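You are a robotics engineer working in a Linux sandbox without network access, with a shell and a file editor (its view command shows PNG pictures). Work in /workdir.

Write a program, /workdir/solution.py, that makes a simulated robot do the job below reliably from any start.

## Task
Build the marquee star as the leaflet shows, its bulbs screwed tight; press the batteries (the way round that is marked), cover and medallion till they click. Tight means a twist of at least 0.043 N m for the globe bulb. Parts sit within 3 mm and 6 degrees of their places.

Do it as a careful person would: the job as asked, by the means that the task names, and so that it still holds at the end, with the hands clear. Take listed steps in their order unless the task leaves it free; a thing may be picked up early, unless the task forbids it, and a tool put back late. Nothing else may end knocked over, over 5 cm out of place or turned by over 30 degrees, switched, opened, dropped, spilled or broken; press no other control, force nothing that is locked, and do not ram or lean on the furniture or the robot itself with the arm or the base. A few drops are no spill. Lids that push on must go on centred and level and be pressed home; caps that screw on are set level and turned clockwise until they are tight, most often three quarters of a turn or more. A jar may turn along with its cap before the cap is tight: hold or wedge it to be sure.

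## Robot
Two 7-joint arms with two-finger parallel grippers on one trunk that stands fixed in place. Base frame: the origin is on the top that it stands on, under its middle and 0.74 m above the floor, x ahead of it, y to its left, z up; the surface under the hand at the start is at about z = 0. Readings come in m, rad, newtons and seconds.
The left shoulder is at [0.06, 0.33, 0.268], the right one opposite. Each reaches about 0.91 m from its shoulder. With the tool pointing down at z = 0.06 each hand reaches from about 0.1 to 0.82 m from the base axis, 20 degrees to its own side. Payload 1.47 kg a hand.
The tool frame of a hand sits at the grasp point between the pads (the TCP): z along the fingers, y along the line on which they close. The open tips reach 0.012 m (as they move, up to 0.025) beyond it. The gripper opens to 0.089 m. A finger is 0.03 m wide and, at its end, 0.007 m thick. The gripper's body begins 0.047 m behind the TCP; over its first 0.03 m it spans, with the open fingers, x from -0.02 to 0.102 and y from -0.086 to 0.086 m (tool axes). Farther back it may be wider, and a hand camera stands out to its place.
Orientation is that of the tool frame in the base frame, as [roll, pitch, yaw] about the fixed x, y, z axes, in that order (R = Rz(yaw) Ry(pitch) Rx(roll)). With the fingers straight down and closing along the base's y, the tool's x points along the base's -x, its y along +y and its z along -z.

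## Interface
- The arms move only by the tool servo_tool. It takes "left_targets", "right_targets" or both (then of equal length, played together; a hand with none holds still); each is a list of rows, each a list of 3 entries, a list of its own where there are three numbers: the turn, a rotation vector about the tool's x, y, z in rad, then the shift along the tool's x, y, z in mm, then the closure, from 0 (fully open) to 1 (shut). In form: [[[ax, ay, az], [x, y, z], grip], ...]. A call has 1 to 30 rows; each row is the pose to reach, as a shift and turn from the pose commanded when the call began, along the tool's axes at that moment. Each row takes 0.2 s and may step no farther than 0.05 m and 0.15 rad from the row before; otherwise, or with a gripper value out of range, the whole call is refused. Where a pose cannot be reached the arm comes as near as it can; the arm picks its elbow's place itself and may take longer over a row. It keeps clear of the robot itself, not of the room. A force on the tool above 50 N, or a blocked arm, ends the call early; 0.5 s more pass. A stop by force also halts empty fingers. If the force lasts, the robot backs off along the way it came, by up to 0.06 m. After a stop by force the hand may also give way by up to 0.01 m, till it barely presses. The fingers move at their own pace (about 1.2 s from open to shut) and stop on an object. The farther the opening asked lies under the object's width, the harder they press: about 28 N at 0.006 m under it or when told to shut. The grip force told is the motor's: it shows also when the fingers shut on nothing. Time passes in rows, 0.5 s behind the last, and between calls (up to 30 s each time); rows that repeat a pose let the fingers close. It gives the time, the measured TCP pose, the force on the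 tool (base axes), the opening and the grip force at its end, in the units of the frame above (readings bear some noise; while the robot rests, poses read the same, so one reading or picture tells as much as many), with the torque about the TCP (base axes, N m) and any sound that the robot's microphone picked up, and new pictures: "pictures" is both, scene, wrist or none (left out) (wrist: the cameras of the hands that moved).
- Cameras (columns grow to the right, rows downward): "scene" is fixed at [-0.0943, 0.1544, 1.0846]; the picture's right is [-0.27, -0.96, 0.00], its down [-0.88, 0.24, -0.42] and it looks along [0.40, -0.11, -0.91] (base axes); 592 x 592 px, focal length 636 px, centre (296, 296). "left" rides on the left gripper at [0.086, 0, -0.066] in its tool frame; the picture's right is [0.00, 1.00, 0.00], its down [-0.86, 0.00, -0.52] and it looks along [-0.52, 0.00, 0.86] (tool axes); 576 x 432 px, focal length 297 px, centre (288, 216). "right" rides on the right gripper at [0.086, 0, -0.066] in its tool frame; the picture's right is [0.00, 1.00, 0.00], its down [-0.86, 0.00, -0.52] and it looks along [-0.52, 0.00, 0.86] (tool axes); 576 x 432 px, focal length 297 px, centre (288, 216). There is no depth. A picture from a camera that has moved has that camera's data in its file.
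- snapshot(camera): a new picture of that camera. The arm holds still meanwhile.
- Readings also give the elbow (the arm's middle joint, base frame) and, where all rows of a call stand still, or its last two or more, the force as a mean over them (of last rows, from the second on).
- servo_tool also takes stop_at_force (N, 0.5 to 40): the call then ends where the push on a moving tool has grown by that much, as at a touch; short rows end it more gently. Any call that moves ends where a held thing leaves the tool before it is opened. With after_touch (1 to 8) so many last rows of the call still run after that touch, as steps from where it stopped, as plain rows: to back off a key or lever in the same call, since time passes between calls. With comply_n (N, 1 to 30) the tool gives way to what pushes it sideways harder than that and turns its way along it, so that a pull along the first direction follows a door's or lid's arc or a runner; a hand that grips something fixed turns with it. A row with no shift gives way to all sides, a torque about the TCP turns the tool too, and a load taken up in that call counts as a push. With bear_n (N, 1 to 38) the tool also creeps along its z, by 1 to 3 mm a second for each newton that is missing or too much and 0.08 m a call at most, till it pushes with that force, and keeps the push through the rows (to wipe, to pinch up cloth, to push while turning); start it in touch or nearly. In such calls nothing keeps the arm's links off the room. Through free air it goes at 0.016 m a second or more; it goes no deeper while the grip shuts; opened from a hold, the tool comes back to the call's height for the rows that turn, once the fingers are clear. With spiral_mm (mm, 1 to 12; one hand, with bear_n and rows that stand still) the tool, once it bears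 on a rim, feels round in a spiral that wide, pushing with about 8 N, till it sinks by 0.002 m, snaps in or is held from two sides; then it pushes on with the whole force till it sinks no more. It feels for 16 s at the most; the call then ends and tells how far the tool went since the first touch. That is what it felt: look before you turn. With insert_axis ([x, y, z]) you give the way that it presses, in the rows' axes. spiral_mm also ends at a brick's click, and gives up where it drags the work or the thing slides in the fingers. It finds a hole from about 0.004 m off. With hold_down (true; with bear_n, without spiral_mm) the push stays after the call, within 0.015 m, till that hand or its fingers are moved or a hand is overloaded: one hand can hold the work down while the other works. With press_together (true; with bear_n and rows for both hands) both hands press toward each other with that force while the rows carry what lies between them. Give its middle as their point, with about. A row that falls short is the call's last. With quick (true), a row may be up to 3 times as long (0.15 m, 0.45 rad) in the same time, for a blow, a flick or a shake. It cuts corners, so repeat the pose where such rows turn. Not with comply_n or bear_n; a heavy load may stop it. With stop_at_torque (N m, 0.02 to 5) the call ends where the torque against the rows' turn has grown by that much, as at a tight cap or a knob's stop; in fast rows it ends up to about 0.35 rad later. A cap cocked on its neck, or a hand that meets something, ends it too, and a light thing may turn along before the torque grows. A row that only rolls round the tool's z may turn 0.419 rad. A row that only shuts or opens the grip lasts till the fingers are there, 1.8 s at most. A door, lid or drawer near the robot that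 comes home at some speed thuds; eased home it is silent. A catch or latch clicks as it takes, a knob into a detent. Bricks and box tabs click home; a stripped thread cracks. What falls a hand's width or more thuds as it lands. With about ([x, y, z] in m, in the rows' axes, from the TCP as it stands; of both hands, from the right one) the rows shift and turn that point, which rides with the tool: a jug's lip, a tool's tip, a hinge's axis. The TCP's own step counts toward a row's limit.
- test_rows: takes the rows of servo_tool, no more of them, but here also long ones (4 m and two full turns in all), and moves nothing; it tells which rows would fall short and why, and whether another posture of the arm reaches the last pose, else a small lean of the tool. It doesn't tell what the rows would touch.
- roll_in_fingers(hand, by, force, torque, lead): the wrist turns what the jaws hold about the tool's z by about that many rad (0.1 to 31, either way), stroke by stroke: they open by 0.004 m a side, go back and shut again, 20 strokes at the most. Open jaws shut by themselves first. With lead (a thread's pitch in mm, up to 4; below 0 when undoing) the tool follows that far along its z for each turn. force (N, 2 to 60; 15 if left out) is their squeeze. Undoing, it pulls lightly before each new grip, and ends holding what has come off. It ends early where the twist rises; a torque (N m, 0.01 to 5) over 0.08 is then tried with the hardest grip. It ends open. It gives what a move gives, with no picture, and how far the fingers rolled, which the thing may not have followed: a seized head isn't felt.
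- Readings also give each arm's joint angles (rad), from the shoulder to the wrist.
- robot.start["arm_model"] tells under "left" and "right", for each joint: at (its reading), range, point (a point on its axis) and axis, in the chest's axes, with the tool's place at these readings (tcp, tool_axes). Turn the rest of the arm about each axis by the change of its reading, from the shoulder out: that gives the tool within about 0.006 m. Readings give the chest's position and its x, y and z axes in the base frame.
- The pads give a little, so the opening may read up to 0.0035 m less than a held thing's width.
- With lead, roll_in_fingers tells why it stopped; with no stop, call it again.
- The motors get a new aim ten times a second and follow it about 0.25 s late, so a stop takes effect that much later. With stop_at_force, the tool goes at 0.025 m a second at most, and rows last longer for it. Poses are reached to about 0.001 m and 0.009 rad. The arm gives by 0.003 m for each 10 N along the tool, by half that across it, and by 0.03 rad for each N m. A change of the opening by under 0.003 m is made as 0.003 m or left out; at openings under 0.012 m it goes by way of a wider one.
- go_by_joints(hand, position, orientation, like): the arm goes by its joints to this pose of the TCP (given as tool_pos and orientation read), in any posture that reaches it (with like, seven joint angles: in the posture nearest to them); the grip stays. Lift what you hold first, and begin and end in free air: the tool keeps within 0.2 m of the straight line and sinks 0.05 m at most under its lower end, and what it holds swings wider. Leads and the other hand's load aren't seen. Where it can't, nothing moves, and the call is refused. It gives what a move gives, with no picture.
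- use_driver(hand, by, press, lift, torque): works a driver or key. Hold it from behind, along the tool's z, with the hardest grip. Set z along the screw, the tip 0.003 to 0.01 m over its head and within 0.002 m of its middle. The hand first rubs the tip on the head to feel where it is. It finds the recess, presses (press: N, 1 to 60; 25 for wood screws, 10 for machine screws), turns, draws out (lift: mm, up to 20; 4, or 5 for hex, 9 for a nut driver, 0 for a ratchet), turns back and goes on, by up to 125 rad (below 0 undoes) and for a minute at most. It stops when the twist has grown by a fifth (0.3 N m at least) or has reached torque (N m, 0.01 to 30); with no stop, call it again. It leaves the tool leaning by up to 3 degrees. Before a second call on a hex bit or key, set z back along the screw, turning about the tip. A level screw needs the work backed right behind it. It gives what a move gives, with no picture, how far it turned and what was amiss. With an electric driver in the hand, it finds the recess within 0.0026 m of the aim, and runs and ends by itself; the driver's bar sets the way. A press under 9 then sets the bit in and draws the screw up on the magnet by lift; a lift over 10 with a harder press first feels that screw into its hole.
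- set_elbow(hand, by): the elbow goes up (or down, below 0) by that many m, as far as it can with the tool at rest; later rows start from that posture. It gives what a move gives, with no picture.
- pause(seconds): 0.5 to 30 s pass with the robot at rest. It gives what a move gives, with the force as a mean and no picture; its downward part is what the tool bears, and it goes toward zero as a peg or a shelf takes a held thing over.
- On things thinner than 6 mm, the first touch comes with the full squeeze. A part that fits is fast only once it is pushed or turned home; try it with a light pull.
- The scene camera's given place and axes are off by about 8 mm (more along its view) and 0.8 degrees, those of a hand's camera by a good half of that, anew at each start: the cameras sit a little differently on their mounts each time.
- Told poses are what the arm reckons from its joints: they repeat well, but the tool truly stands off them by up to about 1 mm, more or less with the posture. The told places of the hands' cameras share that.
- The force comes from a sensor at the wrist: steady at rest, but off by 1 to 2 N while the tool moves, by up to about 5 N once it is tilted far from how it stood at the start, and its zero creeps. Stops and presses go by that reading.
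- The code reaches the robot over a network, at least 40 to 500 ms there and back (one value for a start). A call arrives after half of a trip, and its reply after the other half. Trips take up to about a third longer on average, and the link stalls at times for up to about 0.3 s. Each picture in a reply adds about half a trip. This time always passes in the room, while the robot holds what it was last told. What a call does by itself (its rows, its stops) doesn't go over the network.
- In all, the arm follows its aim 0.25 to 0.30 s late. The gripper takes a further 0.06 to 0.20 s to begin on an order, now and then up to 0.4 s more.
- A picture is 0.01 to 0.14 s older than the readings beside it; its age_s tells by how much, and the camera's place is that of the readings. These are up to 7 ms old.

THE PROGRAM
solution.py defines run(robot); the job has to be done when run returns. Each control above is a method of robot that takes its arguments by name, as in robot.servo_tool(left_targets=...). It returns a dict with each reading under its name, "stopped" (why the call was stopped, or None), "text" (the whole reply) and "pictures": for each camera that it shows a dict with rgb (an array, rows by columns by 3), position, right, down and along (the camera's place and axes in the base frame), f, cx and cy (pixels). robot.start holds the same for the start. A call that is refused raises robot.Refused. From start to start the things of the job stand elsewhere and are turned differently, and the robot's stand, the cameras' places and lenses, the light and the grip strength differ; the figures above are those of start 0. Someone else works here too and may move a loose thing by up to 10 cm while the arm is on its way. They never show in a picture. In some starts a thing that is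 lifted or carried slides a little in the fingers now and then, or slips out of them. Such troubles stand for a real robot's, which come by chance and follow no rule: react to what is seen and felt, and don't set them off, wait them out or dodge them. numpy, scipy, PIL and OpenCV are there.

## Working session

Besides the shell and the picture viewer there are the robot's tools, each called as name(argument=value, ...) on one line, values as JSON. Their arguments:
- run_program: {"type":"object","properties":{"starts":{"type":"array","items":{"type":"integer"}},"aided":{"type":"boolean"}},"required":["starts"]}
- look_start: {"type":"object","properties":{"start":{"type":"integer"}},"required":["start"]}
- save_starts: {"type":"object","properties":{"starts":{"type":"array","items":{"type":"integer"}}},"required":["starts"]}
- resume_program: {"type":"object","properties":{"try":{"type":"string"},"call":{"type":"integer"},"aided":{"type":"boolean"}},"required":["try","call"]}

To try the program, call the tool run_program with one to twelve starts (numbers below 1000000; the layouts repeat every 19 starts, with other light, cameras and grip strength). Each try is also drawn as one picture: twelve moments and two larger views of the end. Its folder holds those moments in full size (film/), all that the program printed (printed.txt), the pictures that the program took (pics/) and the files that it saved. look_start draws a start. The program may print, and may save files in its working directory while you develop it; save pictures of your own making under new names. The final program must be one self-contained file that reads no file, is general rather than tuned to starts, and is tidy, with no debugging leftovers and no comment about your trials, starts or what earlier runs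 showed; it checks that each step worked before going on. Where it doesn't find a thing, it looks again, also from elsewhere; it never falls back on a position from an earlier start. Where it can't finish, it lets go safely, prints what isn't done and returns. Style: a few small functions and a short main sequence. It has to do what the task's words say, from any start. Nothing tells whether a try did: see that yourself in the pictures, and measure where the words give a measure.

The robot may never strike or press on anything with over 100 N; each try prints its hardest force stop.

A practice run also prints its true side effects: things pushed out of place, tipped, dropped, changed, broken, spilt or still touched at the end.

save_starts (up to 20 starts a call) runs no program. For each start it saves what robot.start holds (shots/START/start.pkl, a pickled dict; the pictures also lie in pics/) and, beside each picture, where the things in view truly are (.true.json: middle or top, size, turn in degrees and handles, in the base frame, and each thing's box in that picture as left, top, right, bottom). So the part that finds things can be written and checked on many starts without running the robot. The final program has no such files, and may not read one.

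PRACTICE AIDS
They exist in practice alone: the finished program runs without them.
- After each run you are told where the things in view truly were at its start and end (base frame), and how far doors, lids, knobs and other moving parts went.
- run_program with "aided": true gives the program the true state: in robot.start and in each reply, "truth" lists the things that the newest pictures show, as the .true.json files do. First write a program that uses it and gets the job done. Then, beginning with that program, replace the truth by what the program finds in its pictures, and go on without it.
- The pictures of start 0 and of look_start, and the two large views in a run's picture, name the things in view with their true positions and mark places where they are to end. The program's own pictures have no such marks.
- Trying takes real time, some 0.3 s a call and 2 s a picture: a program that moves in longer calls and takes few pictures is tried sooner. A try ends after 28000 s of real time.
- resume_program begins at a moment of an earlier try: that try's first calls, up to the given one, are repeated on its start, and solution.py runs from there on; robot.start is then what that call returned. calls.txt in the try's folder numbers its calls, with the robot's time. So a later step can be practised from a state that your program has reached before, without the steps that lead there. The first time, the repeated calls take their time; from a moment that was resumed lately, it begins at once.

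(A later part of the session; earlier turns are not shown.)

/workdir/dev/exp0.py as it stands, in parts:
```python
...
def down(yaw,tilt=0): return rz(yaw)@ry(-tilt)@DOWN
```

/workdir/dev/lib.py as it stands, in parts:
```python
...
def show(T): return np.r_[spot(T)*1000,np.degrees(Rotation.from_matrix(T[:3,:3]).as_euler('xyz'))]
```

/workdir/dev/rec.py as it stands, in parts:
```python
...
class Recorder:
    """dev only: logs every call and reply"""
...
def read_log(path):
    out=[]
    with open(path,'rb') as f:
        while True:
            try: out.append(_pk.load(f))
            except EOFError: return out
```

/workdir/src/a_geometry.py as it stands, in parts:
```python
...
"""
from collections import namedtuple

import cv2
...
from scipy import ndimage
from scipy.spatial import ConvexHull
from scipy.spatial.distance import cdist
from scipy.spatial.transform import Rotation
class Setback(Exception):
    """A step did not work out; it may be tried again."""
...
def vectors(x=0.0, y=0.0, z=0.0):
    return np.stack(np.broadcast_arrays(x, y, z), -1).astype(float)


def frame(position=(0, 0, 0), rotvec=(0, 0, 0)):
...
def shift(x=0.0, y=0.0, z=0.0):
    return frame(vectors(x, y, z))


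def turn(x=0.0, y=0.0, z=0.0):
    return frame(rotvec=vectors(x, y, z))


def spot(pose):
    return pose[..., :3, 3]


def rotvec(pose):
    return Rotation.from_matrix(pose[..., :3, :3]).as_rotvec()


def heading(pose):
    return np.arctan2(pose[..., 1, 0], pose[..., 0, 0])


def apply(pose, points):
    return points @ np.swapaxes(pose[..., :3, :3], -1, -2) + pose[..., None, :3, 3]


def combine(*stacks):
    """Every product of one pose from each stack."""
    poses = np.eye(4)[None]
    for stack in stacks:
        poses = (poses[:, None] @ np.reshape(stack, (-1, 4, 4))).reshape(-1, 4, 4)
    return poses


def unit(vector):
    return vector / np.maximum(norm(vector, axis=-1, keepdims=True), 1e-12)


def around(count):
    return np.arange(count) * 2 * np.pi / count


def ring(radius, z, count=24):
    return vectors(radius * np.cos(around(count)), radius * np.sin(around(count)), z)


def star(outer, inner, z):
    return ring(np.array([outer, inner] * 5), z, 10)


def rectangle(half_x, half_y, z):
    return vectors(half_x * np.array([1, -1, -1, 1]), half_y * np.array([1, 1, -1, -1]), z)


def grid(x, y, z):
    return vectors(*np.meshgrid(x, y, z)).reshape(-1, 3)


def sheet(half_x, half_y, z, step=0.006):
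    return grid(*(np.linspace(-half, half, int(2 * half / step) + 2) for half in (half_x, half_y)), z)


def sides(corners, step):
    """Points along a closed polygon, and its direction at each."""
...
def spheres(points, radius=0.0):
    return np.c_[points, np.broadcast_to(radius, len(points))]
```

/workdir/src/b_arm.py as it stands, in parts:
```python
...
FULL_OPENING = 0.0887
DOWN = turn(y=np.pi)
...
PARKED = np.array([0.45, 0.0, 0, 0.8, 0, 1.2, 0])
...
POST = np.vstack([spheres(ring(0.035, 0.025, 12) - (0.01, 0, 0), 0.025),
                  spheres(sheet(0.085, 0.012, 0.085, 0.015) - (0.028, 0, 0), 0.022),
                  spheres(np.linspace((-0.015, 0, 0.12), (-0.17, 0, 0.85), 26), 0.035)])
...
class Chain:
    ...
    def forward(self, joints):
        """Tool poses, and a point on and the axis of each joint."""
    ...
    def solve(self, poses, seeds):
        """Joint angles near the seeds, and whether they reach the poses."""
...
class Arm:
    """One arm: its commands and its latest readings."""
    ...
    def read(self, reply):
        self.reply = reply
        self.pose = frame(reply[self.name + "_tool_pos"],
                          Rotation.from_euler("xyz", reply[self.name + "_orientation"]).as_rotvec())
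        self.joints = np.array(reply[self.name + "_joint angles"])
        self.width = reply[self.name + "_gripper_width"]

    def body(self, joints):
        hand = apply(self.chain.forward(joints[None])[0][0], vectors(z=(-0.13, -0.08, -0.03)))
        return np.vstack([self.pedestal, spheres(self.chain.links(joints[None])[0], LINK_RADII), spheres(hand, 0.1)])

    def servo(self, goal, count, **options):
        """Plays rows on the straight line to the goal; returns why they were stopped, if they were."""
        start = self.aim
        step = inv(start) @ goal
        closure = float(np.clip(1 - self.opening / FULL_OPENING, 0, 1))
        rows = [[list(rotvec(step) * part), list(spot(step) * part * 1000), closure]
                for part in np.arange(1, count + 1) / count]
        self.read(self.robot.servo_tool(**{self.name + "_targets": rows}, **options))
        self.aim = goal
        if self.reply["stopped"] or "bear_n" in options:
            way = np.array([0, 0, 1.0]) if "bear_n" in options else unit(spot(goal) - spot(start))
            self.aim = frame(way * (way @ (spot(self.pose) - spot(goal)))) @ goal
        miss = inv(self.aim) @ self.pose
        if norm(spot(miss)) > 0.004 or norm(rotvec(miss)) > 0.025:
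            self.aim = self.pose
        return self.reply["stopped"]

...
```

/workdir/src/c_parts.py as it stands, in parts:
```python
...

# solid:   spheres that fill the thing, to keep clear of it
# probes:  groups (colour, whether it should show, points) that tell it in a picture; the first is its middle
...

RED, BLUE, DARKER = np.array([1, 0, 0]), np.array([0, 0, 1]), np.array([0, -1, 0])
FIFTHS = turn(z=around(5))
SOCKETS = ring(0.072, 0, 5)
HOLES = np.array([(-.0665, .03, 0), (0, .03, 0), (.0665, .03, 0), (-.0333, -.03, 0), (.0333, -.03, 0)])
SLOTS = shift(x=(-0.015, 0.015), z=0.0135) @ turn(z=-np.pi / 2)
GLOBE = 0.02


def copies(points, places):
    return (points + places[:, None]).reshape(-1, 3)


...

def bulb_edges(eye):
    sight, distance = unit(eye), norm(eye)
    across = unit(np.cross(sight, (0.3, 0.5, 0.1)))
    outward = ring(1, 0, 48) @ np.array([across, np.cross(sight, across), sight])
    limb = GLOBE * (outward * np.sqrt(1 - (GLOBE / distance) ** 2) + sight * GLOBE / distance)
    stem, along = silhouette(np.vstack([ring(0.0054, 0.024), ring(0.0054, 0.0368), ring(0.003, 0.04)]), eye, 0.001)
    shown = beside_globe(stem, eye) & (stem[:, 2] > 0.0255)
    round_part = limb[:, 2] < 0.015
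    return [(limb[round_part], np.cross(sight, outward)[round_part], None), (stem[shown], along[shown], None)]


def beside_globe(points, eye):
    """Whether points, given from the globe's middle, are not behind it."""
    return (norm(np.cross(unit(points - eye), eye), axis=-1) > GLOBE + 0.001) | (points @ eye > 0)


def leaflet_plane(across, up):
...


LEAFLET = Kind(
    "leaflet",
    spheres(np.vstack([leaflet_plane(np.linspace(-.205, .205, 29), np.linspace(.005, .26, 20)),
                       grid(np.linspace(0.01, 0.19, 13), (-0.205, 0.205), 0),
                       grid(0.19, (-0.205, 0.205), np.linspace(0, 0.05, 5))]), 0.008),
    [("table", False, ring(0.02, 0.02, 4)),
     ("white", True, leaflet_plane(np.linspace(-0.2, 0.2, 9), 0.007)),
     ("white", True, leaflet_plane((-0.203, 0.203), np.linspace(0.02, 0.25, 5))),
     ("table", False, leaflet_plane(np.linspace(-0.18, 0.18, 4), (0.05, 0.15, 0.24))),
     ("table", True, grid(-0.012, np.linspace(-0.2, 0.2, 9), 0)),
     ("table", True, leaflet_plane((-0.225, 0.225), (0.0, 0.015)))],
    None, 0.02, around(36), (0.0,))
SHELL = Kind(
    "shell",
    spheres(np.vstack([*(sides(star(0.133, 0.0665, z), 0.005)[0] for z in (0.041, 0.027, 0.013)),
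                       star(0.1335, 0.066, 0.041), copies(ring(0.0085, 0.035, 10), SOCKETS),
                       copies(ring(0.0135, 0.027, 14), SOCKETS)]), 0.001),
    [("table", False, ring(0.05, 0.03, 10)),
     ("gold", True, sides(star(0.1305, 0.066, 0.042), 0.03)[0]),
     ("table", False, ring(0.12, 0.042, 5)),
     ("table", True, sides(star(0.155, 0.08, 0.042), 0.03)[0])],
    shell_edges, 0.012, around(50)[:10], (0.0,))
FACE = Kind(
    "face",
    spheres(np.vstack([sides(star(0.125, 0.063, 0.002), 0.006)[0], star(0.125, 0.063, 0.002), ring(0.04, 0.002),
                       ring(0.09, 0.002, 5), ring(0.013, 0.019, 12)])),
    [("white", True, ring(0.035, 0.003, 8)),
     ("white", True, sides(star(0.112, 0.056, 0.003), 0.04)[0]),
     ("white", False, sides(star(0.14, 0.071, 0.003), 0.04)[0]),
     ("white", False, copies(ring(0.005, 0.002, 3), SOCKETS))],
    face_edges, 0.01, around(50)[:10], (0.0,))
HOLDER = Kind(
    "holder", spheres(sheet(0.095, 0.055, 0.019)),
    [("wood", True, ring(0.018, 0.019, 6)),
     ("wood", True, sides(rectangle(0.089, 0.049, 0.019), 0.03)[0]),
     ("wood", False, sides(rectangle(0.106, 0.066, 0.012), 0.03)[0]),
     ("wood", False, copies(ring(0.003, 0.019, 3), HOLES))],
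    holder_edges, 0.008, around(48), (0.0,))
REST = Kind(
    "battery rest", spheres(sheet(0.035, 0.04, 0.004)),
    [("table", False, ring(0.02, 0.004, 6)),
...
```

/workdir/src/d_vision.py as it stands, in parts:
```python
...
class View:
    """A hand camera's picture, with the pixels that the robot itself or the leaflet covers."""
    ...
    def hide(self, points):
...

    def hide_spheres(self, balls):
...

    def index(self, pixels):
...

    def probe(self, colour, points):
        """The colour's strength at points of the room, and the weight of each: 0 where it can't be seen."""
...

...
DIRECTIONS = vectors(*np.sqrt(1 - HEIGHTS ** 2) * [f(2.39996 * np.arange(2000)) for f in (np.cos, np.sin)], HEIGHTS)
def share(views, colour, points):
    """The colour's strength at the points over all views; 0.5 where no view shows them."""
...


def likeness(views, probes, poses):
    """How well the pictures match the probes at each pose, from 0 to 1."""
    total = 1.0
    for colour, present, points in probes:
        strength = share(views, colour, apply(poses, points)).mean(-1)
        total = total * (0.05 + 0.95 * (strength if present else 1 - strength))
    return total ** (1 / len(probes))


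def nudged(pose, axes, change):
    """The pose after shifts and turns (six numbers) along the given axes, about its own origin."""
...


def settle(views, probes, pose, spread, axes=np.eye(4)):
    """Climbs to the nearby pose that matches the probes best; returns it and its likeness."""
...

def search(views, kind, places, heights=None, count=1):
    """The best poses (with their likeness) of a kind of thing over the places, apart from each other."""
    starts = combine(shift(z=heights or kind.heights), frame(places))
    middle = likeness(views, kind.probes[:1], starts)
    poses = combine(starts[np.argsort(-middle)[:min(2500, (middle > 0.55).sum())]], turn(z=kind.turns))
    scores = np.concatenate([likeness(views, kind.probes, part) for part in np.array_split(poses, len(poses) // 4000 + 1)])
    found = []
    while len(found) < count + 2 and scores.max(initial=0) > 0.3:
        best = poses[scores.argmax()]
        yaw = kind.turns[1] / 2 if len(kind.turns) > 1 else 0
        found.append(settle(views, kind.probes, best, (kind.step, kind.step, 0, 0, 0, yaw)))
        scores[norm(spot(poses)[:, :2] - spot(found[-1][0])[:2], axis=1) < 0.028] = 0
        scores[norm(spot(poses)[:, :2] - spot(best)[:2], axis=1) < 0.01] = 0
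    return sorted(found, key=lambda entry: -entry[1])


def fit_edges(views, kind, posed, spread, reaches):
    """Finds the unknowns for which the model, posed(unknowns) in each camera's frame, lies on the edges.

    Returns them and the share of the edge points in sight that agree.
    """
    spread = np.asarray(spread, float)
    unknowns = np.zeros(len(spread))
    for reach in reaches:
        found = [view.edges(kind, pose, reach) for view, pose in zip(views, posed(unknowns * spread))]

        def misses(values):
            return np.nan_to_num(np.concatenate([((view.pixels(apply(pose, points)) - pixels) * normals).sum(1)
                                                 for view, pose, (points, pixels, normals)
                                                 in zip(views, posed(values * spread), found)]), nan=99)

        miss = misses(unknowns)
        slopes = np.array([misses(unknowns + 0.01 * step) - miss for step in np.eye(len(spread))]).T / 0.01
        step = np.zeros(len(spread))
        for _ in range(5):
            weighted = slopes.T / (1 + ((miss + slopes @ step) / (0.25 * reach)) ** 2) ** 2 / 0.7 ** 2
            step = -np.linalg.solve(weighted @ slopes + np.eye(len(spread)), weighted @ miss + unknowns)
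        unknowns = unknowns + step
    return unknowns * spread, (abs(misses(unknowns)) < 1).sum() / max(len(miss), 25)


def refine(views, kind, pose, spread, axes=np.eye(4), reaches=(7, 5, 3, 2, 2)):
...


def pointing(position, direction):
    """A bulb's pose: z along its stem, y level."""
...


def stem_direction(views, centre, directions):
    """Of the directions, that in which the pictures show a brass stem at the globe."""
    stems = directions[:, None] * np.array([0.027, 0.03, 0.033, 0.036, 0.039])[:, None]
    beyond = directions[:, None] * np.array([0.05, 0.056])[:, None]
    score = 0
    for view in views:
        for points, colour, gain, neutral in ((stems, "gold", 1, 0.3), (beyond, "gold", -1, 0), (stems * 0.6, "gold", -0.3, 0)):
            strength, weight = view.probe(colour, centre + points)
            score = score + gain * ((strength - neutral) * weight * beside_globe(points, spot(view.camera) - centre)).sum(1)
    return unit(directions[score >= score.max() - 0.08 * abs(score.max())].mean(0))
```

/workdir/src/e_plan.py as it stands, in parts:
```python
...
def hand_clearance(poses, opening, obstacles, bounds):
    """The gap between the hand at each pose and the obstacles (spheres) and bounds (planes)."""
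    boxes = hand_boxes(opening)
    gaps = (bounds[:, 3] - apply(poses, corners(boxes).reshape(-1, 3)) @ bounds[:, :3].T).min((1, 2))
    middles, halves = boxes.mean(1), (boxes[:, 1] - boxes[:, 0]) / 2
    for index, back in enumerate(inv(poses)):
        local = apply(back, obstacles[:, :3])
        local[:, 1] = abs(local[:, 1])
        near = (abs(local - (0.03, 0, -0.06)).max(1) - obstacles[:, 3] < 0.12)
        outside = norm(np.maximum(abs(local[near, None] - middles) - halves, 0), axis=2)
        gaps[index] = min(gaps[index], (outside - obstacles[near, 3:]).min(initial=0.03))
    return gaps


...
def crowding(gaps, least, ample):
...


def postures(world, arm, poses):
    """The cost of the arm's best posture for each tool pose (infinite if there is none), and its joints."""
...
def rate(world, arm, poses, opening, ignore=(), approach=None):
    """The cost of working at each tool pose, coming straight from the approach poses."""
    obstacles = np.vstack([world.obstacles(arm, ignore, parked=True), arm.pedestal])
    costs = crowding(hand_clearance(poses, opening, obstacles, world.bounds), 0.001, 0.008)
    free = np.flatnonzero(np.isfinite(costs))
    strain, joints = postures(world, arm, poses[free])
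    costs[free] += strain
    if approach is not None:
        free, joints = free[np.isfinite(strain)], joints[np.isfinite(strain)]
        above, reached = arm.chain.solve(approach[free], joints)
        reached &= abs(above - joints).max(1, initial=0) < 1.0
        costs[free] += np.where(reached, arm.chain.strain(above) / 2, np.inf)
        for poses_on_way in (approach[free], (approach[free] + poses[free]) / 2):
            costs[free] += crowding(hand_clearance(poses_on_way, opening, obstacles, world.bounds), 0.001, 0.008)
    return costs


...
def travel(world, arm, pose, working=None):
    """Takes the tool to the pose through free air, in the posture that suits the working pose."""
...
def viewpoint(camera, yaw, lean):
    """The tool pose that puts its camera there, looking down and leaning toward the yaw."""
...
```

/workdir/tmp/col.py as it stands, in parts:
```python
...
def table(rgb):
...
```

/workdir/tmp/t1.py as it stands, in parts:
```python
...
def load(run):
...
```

```bash
cd /workdir && python - <<'E'
p='src/a_geometry.py'; s=open(p).read()
s=s.replace("from collections import namedtuple\n","from dataclasses import dataclass, field\n")
s=s.replace("from scipy.spatial import ConvexHull\n","from scipy.spatial import ConvexHull, KDTree\n")
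s=s.replace('''def apply(pose, points):''','''def slant(pose):
    """How far the pose's z is from pointing straight down."""
    return np.arccos(np.clip(-pose[..., 2, 2], -1, 1))


def apply(pose, points):''')
s=s.replace('''def unit(vector):''','''def between(start, goal, count):
    """Poses at even steps on the straight way to the goal."""
    step, parts = inv(start) @ goal, np.arange(1, count + 1)[:, None] / count
    return start @ frame(parts * spot(step), parts * rotvec(step))


def apart(pose, others, lever=0.03):
    """The distance between poses, with a turn counted at the end of a lever."""
    step = inv(pose) @ others
    return np.hypot(norm(spot(step), axis=-1), lever * norm(rotvec(step), axis=-1))


def unit(vector):''')
open(p,'w').write(s)

p='src/b_arm.py'; s=open(p).read()
i=s.index('    def servo(self')
s=s[:i]+'''    def play(self, poses, **options):
        """Plays one row for each pose; returns why the rows were stopped, if they were."""
        closure = float(np.clip(1 - self.opening / FULL_OPENING, 0, 1))
        rows = [[list(rotvec(step)), list(spot(step) * 1000), closure] for step in inv(self.aim) @ poses]
        self.read(self.robot.servo_tool(**{self.name + "_targets": rows}, **options))
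        way = np.vstack([between(start, goal, 10) for start, goal in zip([self.aim, *poses], poses)])
        if "bear_n" in options:
            way = way @ shift(z=spot(inv(way[-1]) @ self.pose)[2])
        self.aim = way[apart(self.pose, way, 0.1).argmin()] if self.reply["stopped"] else way[-1]
        if apart(self.aim, self.pose, 0.15) > 0.005:
            self.aim = self.pose
        return self.reply["stopped"]

    def move(self, goal, pace=0.025, **options):
        step = inv(self.aim) @ goal
        count = max(norm(spot(step)) / pace, norm(rotvec(step)) / 0.12)
        return self.play(between(self.aim, goal, int(np.clip(np.ceil(count), 1, 30))), **options)

    def reach(self, goal, **options):
        stopped = self.move(goal, **options)
        if stopped or apart(goal, self.pose) > 0.004:
            raise Setback(f"the {self.name} hand did not get there: {stopped}")

    def set_opening(self, opening):
        self.opening = opening
        self.play(self.aim[None])

    def swing(self, joints):
        goal = self.chain.forward(joints[None])[0][0]
        self.read(self.robot.go_by_joints(hand=self.name, position=list(spot(goal)), like=list(joints),
                                          orientation=list(Rotation.from_matrix(goal[:3, :3]).as_euler("xyz"))))
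        self.aim = self.pose if self.reply["stopped"] else goal
        if self.reply["stopped"]:
            raise Setback(f"the {self.name} arm was stopped: {self.reply['stopped']}")

    def holds(self):
        """Whether the opening is still that of the thing that was picked up."""
        return self.load is not None and abs(self.width - self.load.kind.width) < 0.003


'''
open(p,'w').write(s)

p='src/c_parts.py'; s=open(p).read()
a=s.index('# solid:'); b=s.index('RED, BLUE')
s=s[:a]+'''@dataclass(eq=False)
class Kind:
    name: str
    solid: np.ndarray        # spheres that fill it
    probes: list             # (colour, whether it should show, points) groups that tell it; the first is its middle
    step: float              # how finely to search for it
    turns: np.ndarray        # the headings to try in a search
    edges: object = None     # gives (points, directions, colour that is stronger inside) groups for an eye point
    twins: np.ndarray = field(default_factory=lambda: np.eye(4)[None])  # turns that leave its outline as it is
    marks: tuple = ()        # probes that tell the twins apart
    height: float = 0.0      # of its origin over what it rests on
    width: float = 0.0       # where it is gripped
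    tips: float = 0.0        # how high the fingertips end there, in its own frame


'''+s[b:]
a=s.index('LEAFLET = Kind(')
s=s[:a]+'''LEAFLET = Kind(
    "leaflet",
    spheres(np.vstack([leaflet_plane(np.linspace(-.205, .205, 29), np.linspace(.005, .26, 20)),
                       grid(np.linspace(0.01, 0.19, 13), (-0.205, 0.205), 0),
                       grid(0.19, (-0.205, 0.205), np.linspace(0, 0.05, 5))]), 0.008),
    [("table", False, ring(0.02, 0.02, 4)),
     ("white", True, leaflet_plane(np.linspace(-0.2, 0.2, 9), 0.007)),
     ("white", True, leaflet_plane((-0.203, 0.203), np.linspace(0.02, 0.25, 5))),
     ("table", False, leaflet_plane(np.linspace(-0.18, 0.18, 4), (0.05, 0.15, 0.24))),
     ("table", True, grid(-0.012, np.linspace(-0.2, 0.2, 9), 0)),
     ("table", True, leaflet_plane((-0.225, 0.225), (0.0, 0.015)))],
    0.02, around(36))
SHELL = Kind(
    "shell",
    spheres(np.vstack([*(sides(star(0.133, 0.0665, z), 0.005)[0] for z in (0.041, 0.027, 0.013)),
                       star(0.1335, 0.066, 0.041), copies(ring(0.0085, 0.035, 10), SOCKETS),
                       copies(ring(0.0135, 0.027, 14), SOCKETS)]), 0.001),
    [("table", False, ring(0.05, 0.03, 10)),
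     ("gold", True, sides(star(0.1305, 0.066, 0.042), 0.03)[0]),
     ("table", False, ring(0.12, 0.042, 5)),
     ("table", True, sides(star(0.155, 0.08, 0.042), 0.03)[0])],
    0.012, around(50)[:10], shell_edges, FIFTHS,
    marks=(("red", True, grid((-0.015, 0.015), (-0.0145, -0.012, -0.0095), 0.007)),
           ("table", False, ring(0.01, 0.007, 4))))
FACE = Kind(
    "face",
    spheres(np.vstack([*(sides(star(0.125 * part, 0.063 * part, 0.002), 0.007)[0] for part in np.linspace(0.3, 1, 8)),
                       star(0.125, 0.063, 0.002), ring(0.013, 0.019, 12)])),
    [("white", True, ring(0.035, 0.003, 8)),
     ("white", True, sides(star(0.112, 0.056, 0.003), 0.04)[0]),
     ("white", False, sides(star(0.14, 0.071, 0.003), 0.04)[0]),
     ("white", False, copies(ring(0.005, 0.002, 3), SOCKETS))],
    0.01, around(50)[:10], face_edges, FIFTHS, width=0.026, tips=0.005)
HOLDER = Kind(
    "holder", spheres(sheet(0.095, 0.055, 0.019)),
    [("wood", True, ring(0.018, 0.019, 6)),
     ("wood", True, sides(rectangle(0.089, 0.049, 0.019), 0.03)[0]),
     ("wood", False, sides(rectangle(0.106, 0.066, 0.012), 0.03)[0])],
    0.008, around(48)[:24], holder_edges, turn(z=around(2)),
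    marks=(("wood", False, copies(ring(0.003, 0.019, 3), HOLES)),))
REST = Kind(
    "battery rest", spheres(sheet(0.035, 0.04, 0.004)),
    [("table", False, ring(0.02, 0.004, 6)),
     ("wood", True, grid((-.028, -.014, 0, .014, .028), (-.036, -.005, .005, .036), .004)),
     ("table", True, sides(rectangle(0.042, 0.047, 0.002), 0.02)[0])],
    0.007, around(24)[:12])
BATTERY = Kind(
    "battery", spheres(vectors(x=np.linspace(-0.018, 0.018, 7)), 0.007),
    [("blue", True, ring(0.003, 0.003, 4)),
     ("blue", True, grid(np.linspace(-0.021, 0.005, 5), (-0.0045, 0, 0.0045), 0.002)),
     ("red", True, grid((0.012, 0.021), (-0.0045, 0.0045), 0.002)),
     ("blue", False, sides(rectangle(0.031, 0.011, 0), 0.01)[0])],
    0.003, around(36), battery_edges, height=0.007, width=0.0138, tips=-0.0045)
COVER = Kind(
    "cover", spheres(np.vstack([sheet(0.029, 0.029, 0.016), sides(rectangle(0.029, 0.029, 0), 0.006)[0]])),
    [("dark", True, ring(0.015, 0.016, 6)),
     ("dark", True, sides(rectangle(0.025, 0.025, 0.016), 0.01)[0]),
     ("dark", True, rectangle(0.026, 0.026, 0.016)),
     ("dark", False, sides(rectangle(0.037, 0.037, 0.01), 0.012)[0])],
    0.005, around(32)[:8], cover_edges, turn(z=around(4)), width=0.0577, tips=0.005,
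    marks=(("dark", True, grid(np.linspace(-0.015, 0.015, 5), (-0.029, 0.029), 0.005)),
           ("dark", False, grid((-0.029, 0.029), np.linspace(-0.015, 0.015, 5), 0.005))))
MEDALLION = Kind(
    "medallion", spheres(np.vstack([*(ring(0.021, z) for z in (0, 0.011, 0.022)), ring(0.011, 0.025, 12)])),
    [("blue", True, ring(0.0175, 0.022, 12)),
     ("warm", True, ring(0.008, 0.025, 8)),
     ("blue", False, ring(0.031, 0.012, 12))],
    0.004, around(1), medallion_edges, width=0.0413, tips=0.009)
BULB = Kind(
    "bulb", spheres(vectors(z=(0, 0.021, 0.028, 0.035)), (GLOBE, 0.008, 0.006, 0.006)),
    [("cream", True, ring(0.008, 0, 6)),
     ("cream", True, ring(0.016, 0, 12)),
     ("cream", False, ring(0.027, 0, 16))],
    0.005, around(1), bulb_edges, height=GLOBE, width=0.0393)


class Thing:
    """A thing in the room, with the parts that have been mounted on it."""

    def __init__(self, kind, pose):
        self.kind, self.pose = kind, pose
        self.shape, self.marks, self.parts = kind.solid, list(kind.marks), []

    def solid(self):
        return spheres(apply(self.pose, self.shape[:, :3]), self.shape[:, 3])

    def mount(self, kind, seat):
        self.parts.append((kind, seat))
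        self.shape = np.vstack([self.shape, Thing(kind, seat).solid()])

    def seats(self, kind):
        return [seat for mounted, seat in self.parts if mounted is kind]


'''
open(p,'w').write(s)

p='src/d_vision.py'; s=open(p).read()
a=s.index('def search('); b=s.index('def fit_edges')
s=s[:a]+'''def search(views, kind, places, count=1):
    """The best poses of a kind of thing over the places, apart from each other, each with its likeness."""
    middle = likeness(views, kind.probes[:1], frame(places))
    poses = combine(frame(places[np.argsort(-middle)[:np.clip((middle > 0.55).sum(), 1, 2500)]]), turn(z=kind.turns))
    scores = np.concatenate([likeness(views, kind.probes, part) for part in np.array_split(poses, len(poses) // 4000 + 1)])
    spread = (kind.step, kind.step, 0, 0, 0, np.diff(kind.turns).max(initial=0) / 2)
    found = []
    while len(found) < count + 2 and scores.max() > 0.3:
        start = poses[scores.argmax()]
        pose, score = settle(views, kind.probes, start, spread)
        if all(norm(spot(pose) - spot(other)) > 0.025 for other, _ in found):
            found.append((pose, score))
        scores[cdist(spot(poses), [spot(start), spot(pose)]).min(1) < 0.02] = 0
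    return sorted(found, key=lambda entry: -entry[1])


'''+s[b:]
open(p,'w').write(s)

p='src/e_plan.py'; s=open(p).read()
s=s.replace('''    costs = crowding(hand_clearance(poses, opening, obstacles, world.bounds), 0.001, 0.008)
    free = np.flatnonzero(np.isfinite(costs))
''','''    costs = np.where(slant(poses) < 0.8, 1.2 * slant(poses), np.inf)
    free = np.flatnonzero(np.isfinite(costs))
    costs[free] += crowding(hand_clearance(poses[free], opening, obstacles, world.bounds), 0.001, 0.008)
    free = np.flatnonzero(np.isfinite(costs))
''')
s=s.replace('.min((1, 2))\n    middles','.min((1, 2), initial=0.03)\n    middles')
s+='''def vantage(world, arm, target, height, yaw):
    """Takes the hand to where it looks at the target from that high, as near to the yaw and upright as it can."""
    yaws, tilts = np.array([0, 0.5, -0.5, 1, -1, 2, -2, 3]), np.array([0, 0.3, -0.3, 0.6])
    poses = combine(frame(target), turn(z=yaw + yaws), turn(y=tilts), DOWN, shift(z=-height))
    costs = rate(world, arm, poses, FULL_OPENING + 0.02) + np.repeat(abs(yaws), len(tilts))
    travel(world, arm, poses[costs.argmin()])


'''
open(p,'w').write(s)
E
cat > src/f_world.py <<'E'
# ---------------------------------------------------------------- finding things

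NEEDED = ((FACE, 1), (HOLDER, 1), (REST, 1), (BATTERY, 2), (COVER, 1), (MEDALLION, 1), (BULB, 5))
SURVEY = ((0.42, 0.25, 1.3, 0.4), (0.45, 0.1, 0.0, 0.25), (0.3, 0.08, -0.9, 0.0))
SECOND_LOOK = ((0.33, 0.3, 2.0, 0.35), (0.5, 0.2, 0.5, 0.35), (0.27, 0.05, -2.0, 0.25))


class World:
    """The arms and what is known to lie around them."""

    def __init__(self, robot):
        self.robot, self.arms = robot, [Arm(robot, "left"), Arm(robot, "right")]
        self.things, self.table, self.shell = [], None, None
        self.bounds = np.array([[0, 0, -1, -0.29]])

    def other(self, arm):
        return self.arms[1 - self.arms.index(arm)]

    def all(self, kind):
        return [thing for thing in self.things if thing.kind is kind]

    def obstacles(self, arm, ignore=(), parked=False):
        other = self.other(arm)
        return np.vstack([POST, other.body(PARKED if parked else other.joints),
                          *(thing.solid() for thing in self.things if thing not in (arm.load, *ignore))])

    def on_table(self, step, centre=(0.4, 0), radius=1.0, margin=0.0):
        points = grid(*(middle + np.arange(-radius, radius, step) for middle in centre[:2]), 0)
        return points[(points[:, :2] @ self.table[:, :2].T + self.table[:, 2]).max(1) < -margin]

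    def places(self, kind, centre=(0.4, 0), radius=1.0):
        """Where a loose thing may have its origin: on the table, on flat things or, a bulb, in the holder."""
        points = self.on_table(kind.step, centre, radius)
        if kind not in (LEAFLET, SHELL, HOLDER, REST, FACE):
            flat = [thing.solid() for thing in self.things if thing.kind in (HOLDER, REST)]
            flat += [Thing(FACE, self.shell.pose @ seat).solid() for seat in self.shell.seats(FACE)]
            for solid in flat:
                gaps, nearest = KDTree(solid[:, :2]).query(points[:, :2], distance_upper_bound=0.007)
                points[np.isfinite(gaps), 2] = solid[nearest[np.isfinite(gaps)], 2]
        points[:, 2] += kind.height
        if kind is BULB:
            points = np.vstack([points, *(spot(holder.pose @ STANDS) for holder in self.all(HOLDER))])
        return points

    def taken(self, kind, but=None):
        """The origins of the known things of a kind, loose or mounted."""
        return np.array([(9, 9, 9), *(spot(thing.pose) for thing in self.all(kind) if thing is not but),
                         *(spot(self.shell.pose @ seat) for seat in self.shell.seats(kind))])

    def mask(self, view):
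        view.hide_spheres(np.vstack([POST, *(arm.body(arm.joints)[:29] for arm in self.arms)]) - (0, 0, 0, 0.004))
        for leaflet in self.all(LEAFLET):
            view.hide(leaflet.solid()[:, :3])
        return view

    def look(self, arm):
        """A new picture. What the hand holds is measured in it and then masked."""
        view = self.mask(View(self.robot.snapshot(camera=arm.name)["pictures"][arm.name], arm))
        if arm.load:
            measure_hold(arm, view)
            view.hide_spheres(arm.load.solid() + (0, 0, 0, 0.005))
        return view


def measure_hold(arm, view):
    """Finds how the load sits between the fingers now; it may have slid or swung since it was gripped."""
    kind, pose = arm.load.kind, arm.pose @ arm.hold
    if not arm.holds():
        raise Setback(f"the {kind.name} has left the fingers")
    spread = (0.002, 0.0004, 0.002, 0.06 if kind is BULB else 0.006, 0.06, 0.04)
    fits = [refine([view], kind, pose, spread, arm.pose)]
    if fits[0][1] < 0.7:
        slides = grid((-0.005, 0, 0.005), (-0.15, 0, 0.15), (0, 0.005, 0.01))
        fits += [refine([view], kind, nudged(pose, arm.pose, np.array([x, 0, z, 0, swing, 0])), spread, arm.pose)
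                 for x, swing, z in slides]
    arm.load.pose, support = max(fits, key=lambda fit: fit[1])
    if support < 0.4:
        raise Setback(f"can't make out the {kind.name} in the fingers")
    arm.hold = inv(arm.pose) @ arm.load.pose


def level(pose):
    return shift(*spot(pose)[:2]) @ turn(z=heading(pose))


def oriented(views, thing, pose):
    """Of the poses with that outline, the one whose marks show, or else the nearest to the thing's last one."""
    twins = pose @ thing.kind.twins
    scores = likeness(views, thing.marks, twins) if thing.marks else 0
    return twins[np.argmax(scores - 0.01 * norm(rotvec(inv(thing.pose) @ twins), axis=1))]


def outline(views, thing, pose, doubt):
    """Fits the thing's edges near the pose; returns the pose and the share of the edges that agree."""
    kind = thing.kind
    if kind is BULB:
        pose, _ = refine(views, GLOBE_ALONE, pose, (doubt, doubt, 0.002, 0, 0, 0), reaches=(10, 6, 3, 2))
        pose = pointing(spot(pose), stem_direction(views, spot(pose)))
        pose, support = refine(views, kind, pose, (0.002, 0.002, 0.002, 0.15, 0.15, 0), pose, (4, 3, 2, 2))
        return pointing(spot(pose), pose[:3, 2]), support
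    spread = (doubt, doubt, 0.0007, 0.003, 0.003, 0.1 * (kind is not MEDALLION))
    return refine(views, kind, pose if kind.height or pose[2, 3] > 0.002 else level(pose), spread, reaches=(12, 8, 5, 3, 2, 2))


def recognise(world, thing, view):
    """Finds the thing in the view, where it was or up to 0.14 m from there; returns whether it did."""
    pose, support = outline([view], thing, thing.pose, 0.004)
    if support < 0.6:
        places = world.places(thing.kind, spot(thing.pose), 0.14)
        places = places[cdist(places, world.taken(thing.kind, thing)).min(1) > 0.02]
        fits = [outline([view], thing, oriented([view], thing, guess), 0.004)
                for guess, score in search([view], thing.kind, places) if score > 0.5]
        pose, support = max([(pose, support), *fits], key=lambda fit: fit[1])
    if support >= 0.55:
        thing.pose = pose
    return support >= 0.55


def locate(world, arm, thing):
    """Looks at the thing from where the hand is, then from higher up and other sides; returns the view."""
    yaw = heading(arm.pose @ DOWN)
    for height, around_by in ((0.16, 0), (0.22, 2.1), (0.22, -2.1), (None, None)):
        view = world.look(arm)
        if recognise(world, thing, view):
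            return view
        if height:
            vantage(world, arm, spot(thing.pose), height, yaw + around_by)
    raise Setback(f"the {thing.kind.name} is not where it was")


def look_around(world, stations):
    views = []
    for arm, side in zip(world.arms, (1, -1)):
        for x, y, yaw, lean in stations:
            pose = viewpoint((x, side * y, 0.46), side * yaw, lean)
            if np.isfinite(postures(world, arm, pose[None])[0][0]):
                travel(world, arm, pose)
                views.append(world.look(arm))
    return views


def find_room(world, views):
    """Finds the table, the leaflet on it and the wall behind the leaflet."""
    x, y = np.arange(-0.3, 1.1, 0.01), np.arange(-1, 1, 0.01)
    cells = grid(x, y, 0)
    green = share(views, "table", cells).reshape(len(y), len(x)) > 0.6
    labels = ndimage.label(ndimage.binary_opening(green, iterations=2))[0].ravel()
    top = cells[labels == np.bincount(labels)[1:].argmax() + 1]
    world.table = ConvexHull(top[:, :2]).equations
    leaflet = search(views, LEAFLET, world.places(LEAFLET))[0][0]
    world.things = [Thing(LEAFLET, leaflet)]
    normals = (leaflet @ turn(z=np.linspace(-0.45, 0.45, 61)))[:, :3, 0]
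    depths = top @ normals.T
    back = (depths > depths.max(0) - 0.02).sum(0).argmax()
    world.bounds = np.array([[0, 0, -2, -0.002], [*normals[back], depths[:, back].max() + 0.025]])
    for view in views:
        world.mask(view)


def find_shell(world, views):
    found = search(views, SHELL, world.places(SHELL))
    if not found or found[0][1] < 0.6:
        raise Setback("can't find the shell")
    world.shell = world.shell or Thing(SHELL, found[0][0])
    world.shell.pose = oriented(views, world.shell, found[0][0])
    world.things = [*world.all(LEAFLET), world.shell]


def find_parts(world, views):
    """Finds what is still loose; returns whether all of it was found."""
    world.things, complete = [*world.all(LEAFLET), world.shell], True
    for kind, count in NEEDED:
        count -= len(world.shell.seats(kind))
        places = world.places(kind)
        found = search(views, kind, places[cdist(places, world.taken(kind)).min(1) > 0.02], count) if count else []
        things = [Thing(kind, pose) for pose, score in found[:count] if score > 0.65]
        for thing in things:
            thing.pose = oriented(views, thing, thing.pose)
            if kind.edges:
                thing.pose = outline(views, thing, thing.pose, 0.003)[0]
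        world.things += things
        complete &= len(things) == count
    return complete


def calibrate(world, arm):
    """Finds how the arm's camera really sits, from views of the shell's rim with the wrist turned."""
    shell, views = world.shell, []
    first = heading(DOWN @ inv(DOWN)) + np.arctan2(*(spot(shell.pose) - arm.chain.shoulder)[1::-1])
    for yaw, height in zip(first + np.array([0.7, 2.3, 3.9, 5.5]), (0.17, 0.11, 0.17, 0.11)):
        vantage(world, arm, spot(shell.pose @ shift(z=0.042)), height, yaw)
        views.append(world.look(arm))
    guess = level(settle(views, SHELL.probes, shell.pose, (0.008, 0.008, 0, 0, 0, 0.05))[0])

    def placed(change):
        return guess @ frame((*change[6:8], 0), (0, 0, change[8]))

    change, support = fit_edges(
        views, SHELL, lambda change: [inv(view.told @ frame(change[:3], change[3:6])) @ placed(change) for view in views],
        (*[0.005] * 3, *[0.012] * 3, 0.006, 0.006, 0.05), (20, 14, 10, 7, 5, 3, 2, 2))
    if support < 0.7:
        raise Setback("the views of the shell don't agree")
    arm.mount, arm.doubt = frame(change[:3], change[3:6]), 0.001
    shell.pose = oriented(views, shell, placed(change))


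def survey(world):
    """Finds everything anew with the hands' cameras; the first time, also calibrates them."""
    views = look_around(world, SURVEY)
    if world.table is None:
        find_room(world, views)
    find_shell(world, views)
    for arm in reversed(world.arms):
        if arm.doubt > 0.001:
            calibrate(world, arm)
    if not find_parts(world, views):
        find_parts(world, views + look_around(world, SECOND_LOOK))


E
python - <<'E'
p='/workdir/src/f_world.py'; s=open(p).read()
s=s.replace("heading(DOWN @ inv(DOWN)) + ","")
open(p,'w').write(s)
p='/workdir/src/c_parts.py'; s=open(p).read()
s=s.replace("GLOBE = 0.02\n","STANDS = frame(HOLES + (0, 0, 0.046), (0, np.pi, 0))\nGLOBE = 0.02\n")
s=s.replace('''def bulb_edges(eye):
    sight, distance = unit(eye), norm(eye)
    across = unit(np.cross(sight, (0.3, 0.5, 0.1)))
    outward = ring(1, 0, 48) @ np.array([across, np.cross(sight, across), sight])
    limb = GLOBE * (outward * np.sqrt(1 - (GLOBE / distance) ** 2) + sight * GLOBE / distance)
    stem, along''','''def globe_edges(eye):
    sight, sine = unit(eye), GLOBE / norm(eye)
    across = unit(np.cross(sight, (0.3, 0.5, 0.1)))
    outward = ring(1, 0, 48) @ np.array([across, np.cross(sight, across), sight])
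    return [(GLOBE * (outward * np.sqrt(1 - sine ** 2) + sight * sine), np.cross(sight, outward), None)]


def bulb_edges(eye):
    [(limb, around_limb, _)] = globe_edges(eye)
    stem, along''')
s=s.replace("np.cross(sight, outward)[round_part]","around_limb[round_part]")
s=s.replace('''height=GLOBE, width=0.0393)
''','''height=GLOBE, width=0.0393)
GLOBE_ALONE = replace(BULB, edges=globe_edges)
''')
open(p,'w').write(s)
p='/workdir/src/a_geometry.py'; s=open(p).read()
s=s.replace("import dataclass, field","import dataclass, field, replace")
open(p,'w').write(s)
p='/workdir/src/d_vision.py'; s=open(p).read()
a=s.index("def stem_direction")
s=s[:a]+'''def stem_direction(views, centre):
    """The direction in which the pictures show a brass stem at the globe."""
    if centre[2] > 0.043 and centre[2] < 0.049:
        return np.array([0, 0, -1.0])
    directions = DIRECTIONS[(DIRECTIONS[:, 2] > -0.72) & (DIRECTIONS[:, 2] < 0.5)]
    stems = directions[:, None] * np.array([0.027, 0.03, 0.033, 0.036, 0.039])[:, None]
    beyond = directions[:, None] * np.array([0.046, 0.052])[:, None]
    score = -0.3 * abs(directions[:, 2] + 0.39) * 0.1
    for view in views:
        for points, gain, neutral in ((stems, 1, 0.3), (beyond, -1, 0), (stems * 0.5, -0.3, 0)):
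            strength, weight = view.probe("gold", centre + points)
            score = score + gain * ((strength - neutral) * weight * beside_globe(points, spot(view.camera) - centre)).sum(1)
    return unit(directions[score >= score.max() - 0.08 * abs(score.max())].mean(0))


'''
open(p,'w').write(s)
E
cat > dev/build.py <<'E'
import glob,sys
s=''.join(open(f).read() for f in sorted(glob.glob('/workdir/src/*.py'))).rstrip()+'\n'
if len(sys.argv)>1:
    for f in sys.argv[1:]: s+='\n\n'+open(f).read()
open('/workdir/solution.py','w').write(s)
E
cat > dev/main_survey.py <<'E'
exec(open('/workdir/dev/rec.py').read())
def run(robot):
    robot=Recorder(robot); w=World(robot)
    for a in w.arms: a.reach(shift(z=max(0,0.36-spot(a.pose)[2]))@a.pose)
    try:
        views=look_around(w,SURVEY); find_room(w,views); find_shell(w,views)
        for a in reversed(w.arms):
            try: calibrate(w,a)
            except Setback as e: print(e)
        look_around(w,SECOND_LOOK)
    except (Setback,robot.Refused) as e: print('fail',e)
    print('real %.0f'%(_tm.time()-robot.t0),a.reply['time'])
E
python dev/build.py dev/main_survey.py
cat > dev/fake.py <<'E'
class FakeRobot:
    """kinematic stand-in to catch errors before a real try"""
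    class Refused(Exception): pass
    def __init__(s,start,pics):
        s.start=start; s.state={k:v for k,v in start.items()}; s.pics=list(pics); s.log=[]
        s.ch={n:Arm(s,n).chain for n in('left','right')}
    def setpose(s,n,T,q):
        s.state=dict(s.state); s.state[n+'_tool_pos']=list(spot(T)); s.state[n+'_orientation']=list(Rotation.from_matrix(T[:3,:3]).as_euler('xyz')); s.state[n+'_joint angles']=list(q); s.state['stopped']=None; s.state['text']=''
        return s.state
    def go_by_joints(s,hand,position,orientation,like):
        s.log.append((hand,np.round(like,2))); return s.setpose(hand,frame(position,Rotation.from_euler('xyz',orientation).as_rotvec()),like)
    def servo_tool(s,**kw):
        n='left' if 'left_targets' in kw else 'right'; r=kw[n+'_targets'][-1]
        T=frame(s.state[n+'_tool_pos'],Rotation.from_euler('xyz',s.state[n+'_orientation']).as_rotvec())@frame(np.array(r[1])/1000,r[0])
        q,ok=s.ch[n].solve(T[None],np.array([s.state[n+'_joint angles']])); s.setpose(n,T,q[0]); s.state[n+'_gripper_width']=0.0887*(1-r[2]); return s.state
    def snapshot(s,camera):
        p=s.pics.pop(0) if len(s.pics)>1 else s.pics[0]
        return {'pictures':{camera:p}}
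E
cat > tmp/t3.py <<'E'
exec(open('/workdir/dev/lib.py').read()); exec(open('/workdir/dev/fake.py').read())
for run in sys.argv[1:]:
    L=read_log(run+'/log.pkl'); pics=[r['pictures'][kw['camera']] for n,kw,r in L if n=='snapshot']; pics=[p for k,p in enumerate(pics) if k%4!=3]
    r=FakeRobot(L[0][2],pics); w=World(r); t=time.time()
    for a in w.arms: a.reach(shift(z=max(0,0.36-spot(a.pose)[2]))@a.pose)
    views=look_around(w,SURVEY); find_room(w,views); find_shell(w,views); print(len(views),show(w.shell.pose),time.time()-t)
    for a in reversed(w.arms):
        try: calibrate(w,a)
        except Setback as e: print(e)
    print(find_parts(w,views),time.time()-t)
    for th in w.things: print(th.kind.name,show(th.pose),end=';')
    print(len(look_around(w,SECOND_LOOK)))
    np.set_printoptions(precision=2)
    if run==sys.argv[1]:
        for l in r.log: print(*l)
    np.set_printoptions(precision=1)
E
python tmp/t3.py runs/008_start{3,0} 2>&1 | cut -c1-900
```

```text
6 [503.8  83.5   0.    0.    0.   13.1] 3.291863203048706
False 13.464138507843018
leaflet [ 580.5 -216.1    0.     0.     0.   -87.3];shell [506.4  76.8   0.    0.    0.   12.2];face [820.9 -31.5  -0.1  -0.1   0.1  17.4];holder [181.8 -77.9  -1.4  -0.   -0.1  -4.7];battery rest [267.3  57.    0.    0.    0.   -3.3];battery [271.3  79.2  10.9   0.    0.  168.1];cover [147.1 176.7  -0.1  -0.   -0.   10.1];medallion [ 187.8 -240.4   -0.2   -0.     0.    -0. ];bulb [ 272.7 -209.8   18.4  180.    65.6  122.1];bulb [ 447.2 -116.5   15.3  180.    62.4  -24.6];bulb [319.5 197.9  22.7 180.   57.7  82.1];bulb [183.7  15.9  19.6 180.   83.  103.9];bulb [ 28.  135.2  21.7 180.   65.6  84.2];6
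right [ 0.45  0.    0.    0.8   0.    1.2  -2.5 ]
left [-0.04 -0.28 -0.03  1.88  0.13  1.58 -1.9 ]
left [ 0.42  0.42 -0.02  1.05  0.13  1.94 -2.71]
left [ 0.41  0.48 -0.01  0.86  0.13  2.06 -2.71]
left [ 1.75  0.45 -1.28  1.26  0.23  2.23  2.76]
left [ 1.84  0.42 -1.3   1.43  0.21  2.1   2.76]
left [ 1.15  0.21 -0.65  1.12  0.1   1.65  2.63]
left [0.45 0.   0.   0.8  0.   1.2  2.5 ]
right [-0.04 -0.28 -0.03  1.88  0.13  1.58 -1.9 ]
right [ 0.42  0.42 -0.02  1.05  0.13  1.94 -2.71]
right [ 0.41  0.48 -0.01  0.87  0.13  2.06 -2.71]
right [ 1.75  0.45 -1.28  1.27  0.22  2.23  2.76]
right [ 1.84  0.41 -1.3   1.44  0.21  2.09  2.76]
right [ 0.75  0.48  0.    1.44 -0.    1.22  2.44]
right [ 0.75  0.53  0.    1.54 -0.    1.07  0.84]
right [ 0.75  0.48  0.    1.44 -0.    1.22 -0.76]
right [ 0.75  0.53  0.    1.54 -0.    1.07 -2.36]
right [ 0.45  0.    0.    0.8   0.    1.2  -2.36]
left [ 0.52  0.15 -0.    1.9   0.    1.09 -2.44]
left [ 0.52  0.22 -0.    1.99  0.    0.93 -0.84]
left [ 0.52  0.15 -0.    1.9   0.    1.09  0.76]
left [0.52 0.22 0.   1.99 0.   0.93 2.36]
left [-0.28 -0.81 -0.04  2.28  0.16  1.64 -1.43]
left [ 0.15  0.3  -0.02  1.2   0.12  1.79 -2.5 ]
left [ 1.16 -0.14  0.05  1.77 -0.2   1.72  2.34]
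left [0.45 0.   0.   0.8  0.   1.2  2.34]
right [-0.28 -0.81 -0.04  2.28  0.16  1.64 -1.43]
right [ 0.15  0.3  -0.02  1.2   0.12  1.79 -2.5 ]
right [ 1.16 -0.15  0.05  1.77 -0.2   1.72  2.34]
6 [333.6 166.4   0.    0.    0.    0.4] 3.1931850910186768
True 13.989647626876831
leaflet [540.  191.8   0.    0.    0.    8.2];shell [331.2 165.4   0.    0.    0.    0.3];face [337.6 471.3  -0.6   0.1   0.1  59.3];holder [ 382.  -107.5    0.4   -0.     0.    90.1];battery rest [197.2 -37.3   0.    0.    0.   70.9];battery [ 172.4  -32.6   11.2    0.    -0.  -119.8];battery [218.6 -48.3  11.    0.    0.   62.6];cover [441.8 752.6  -0.1   0.   -0.   -1.9];medallion [ 591.1 -136.8   -0.3   -0.    -0.     0. ];bulb [ 293.9 -360.5   20.9  180.    69.3   59.5];bulb [ 117.7 -163.7   19.3  180.    67.1   31.5];bulb [ 389.2   27.    16.3    0.    59.5 -148.8];bulb [ 177.1 -318.8   19.3 -180.    68.6   82.1];bulb [ 477.9 -281.1   23.6  180.    66.5   75.3];6
```

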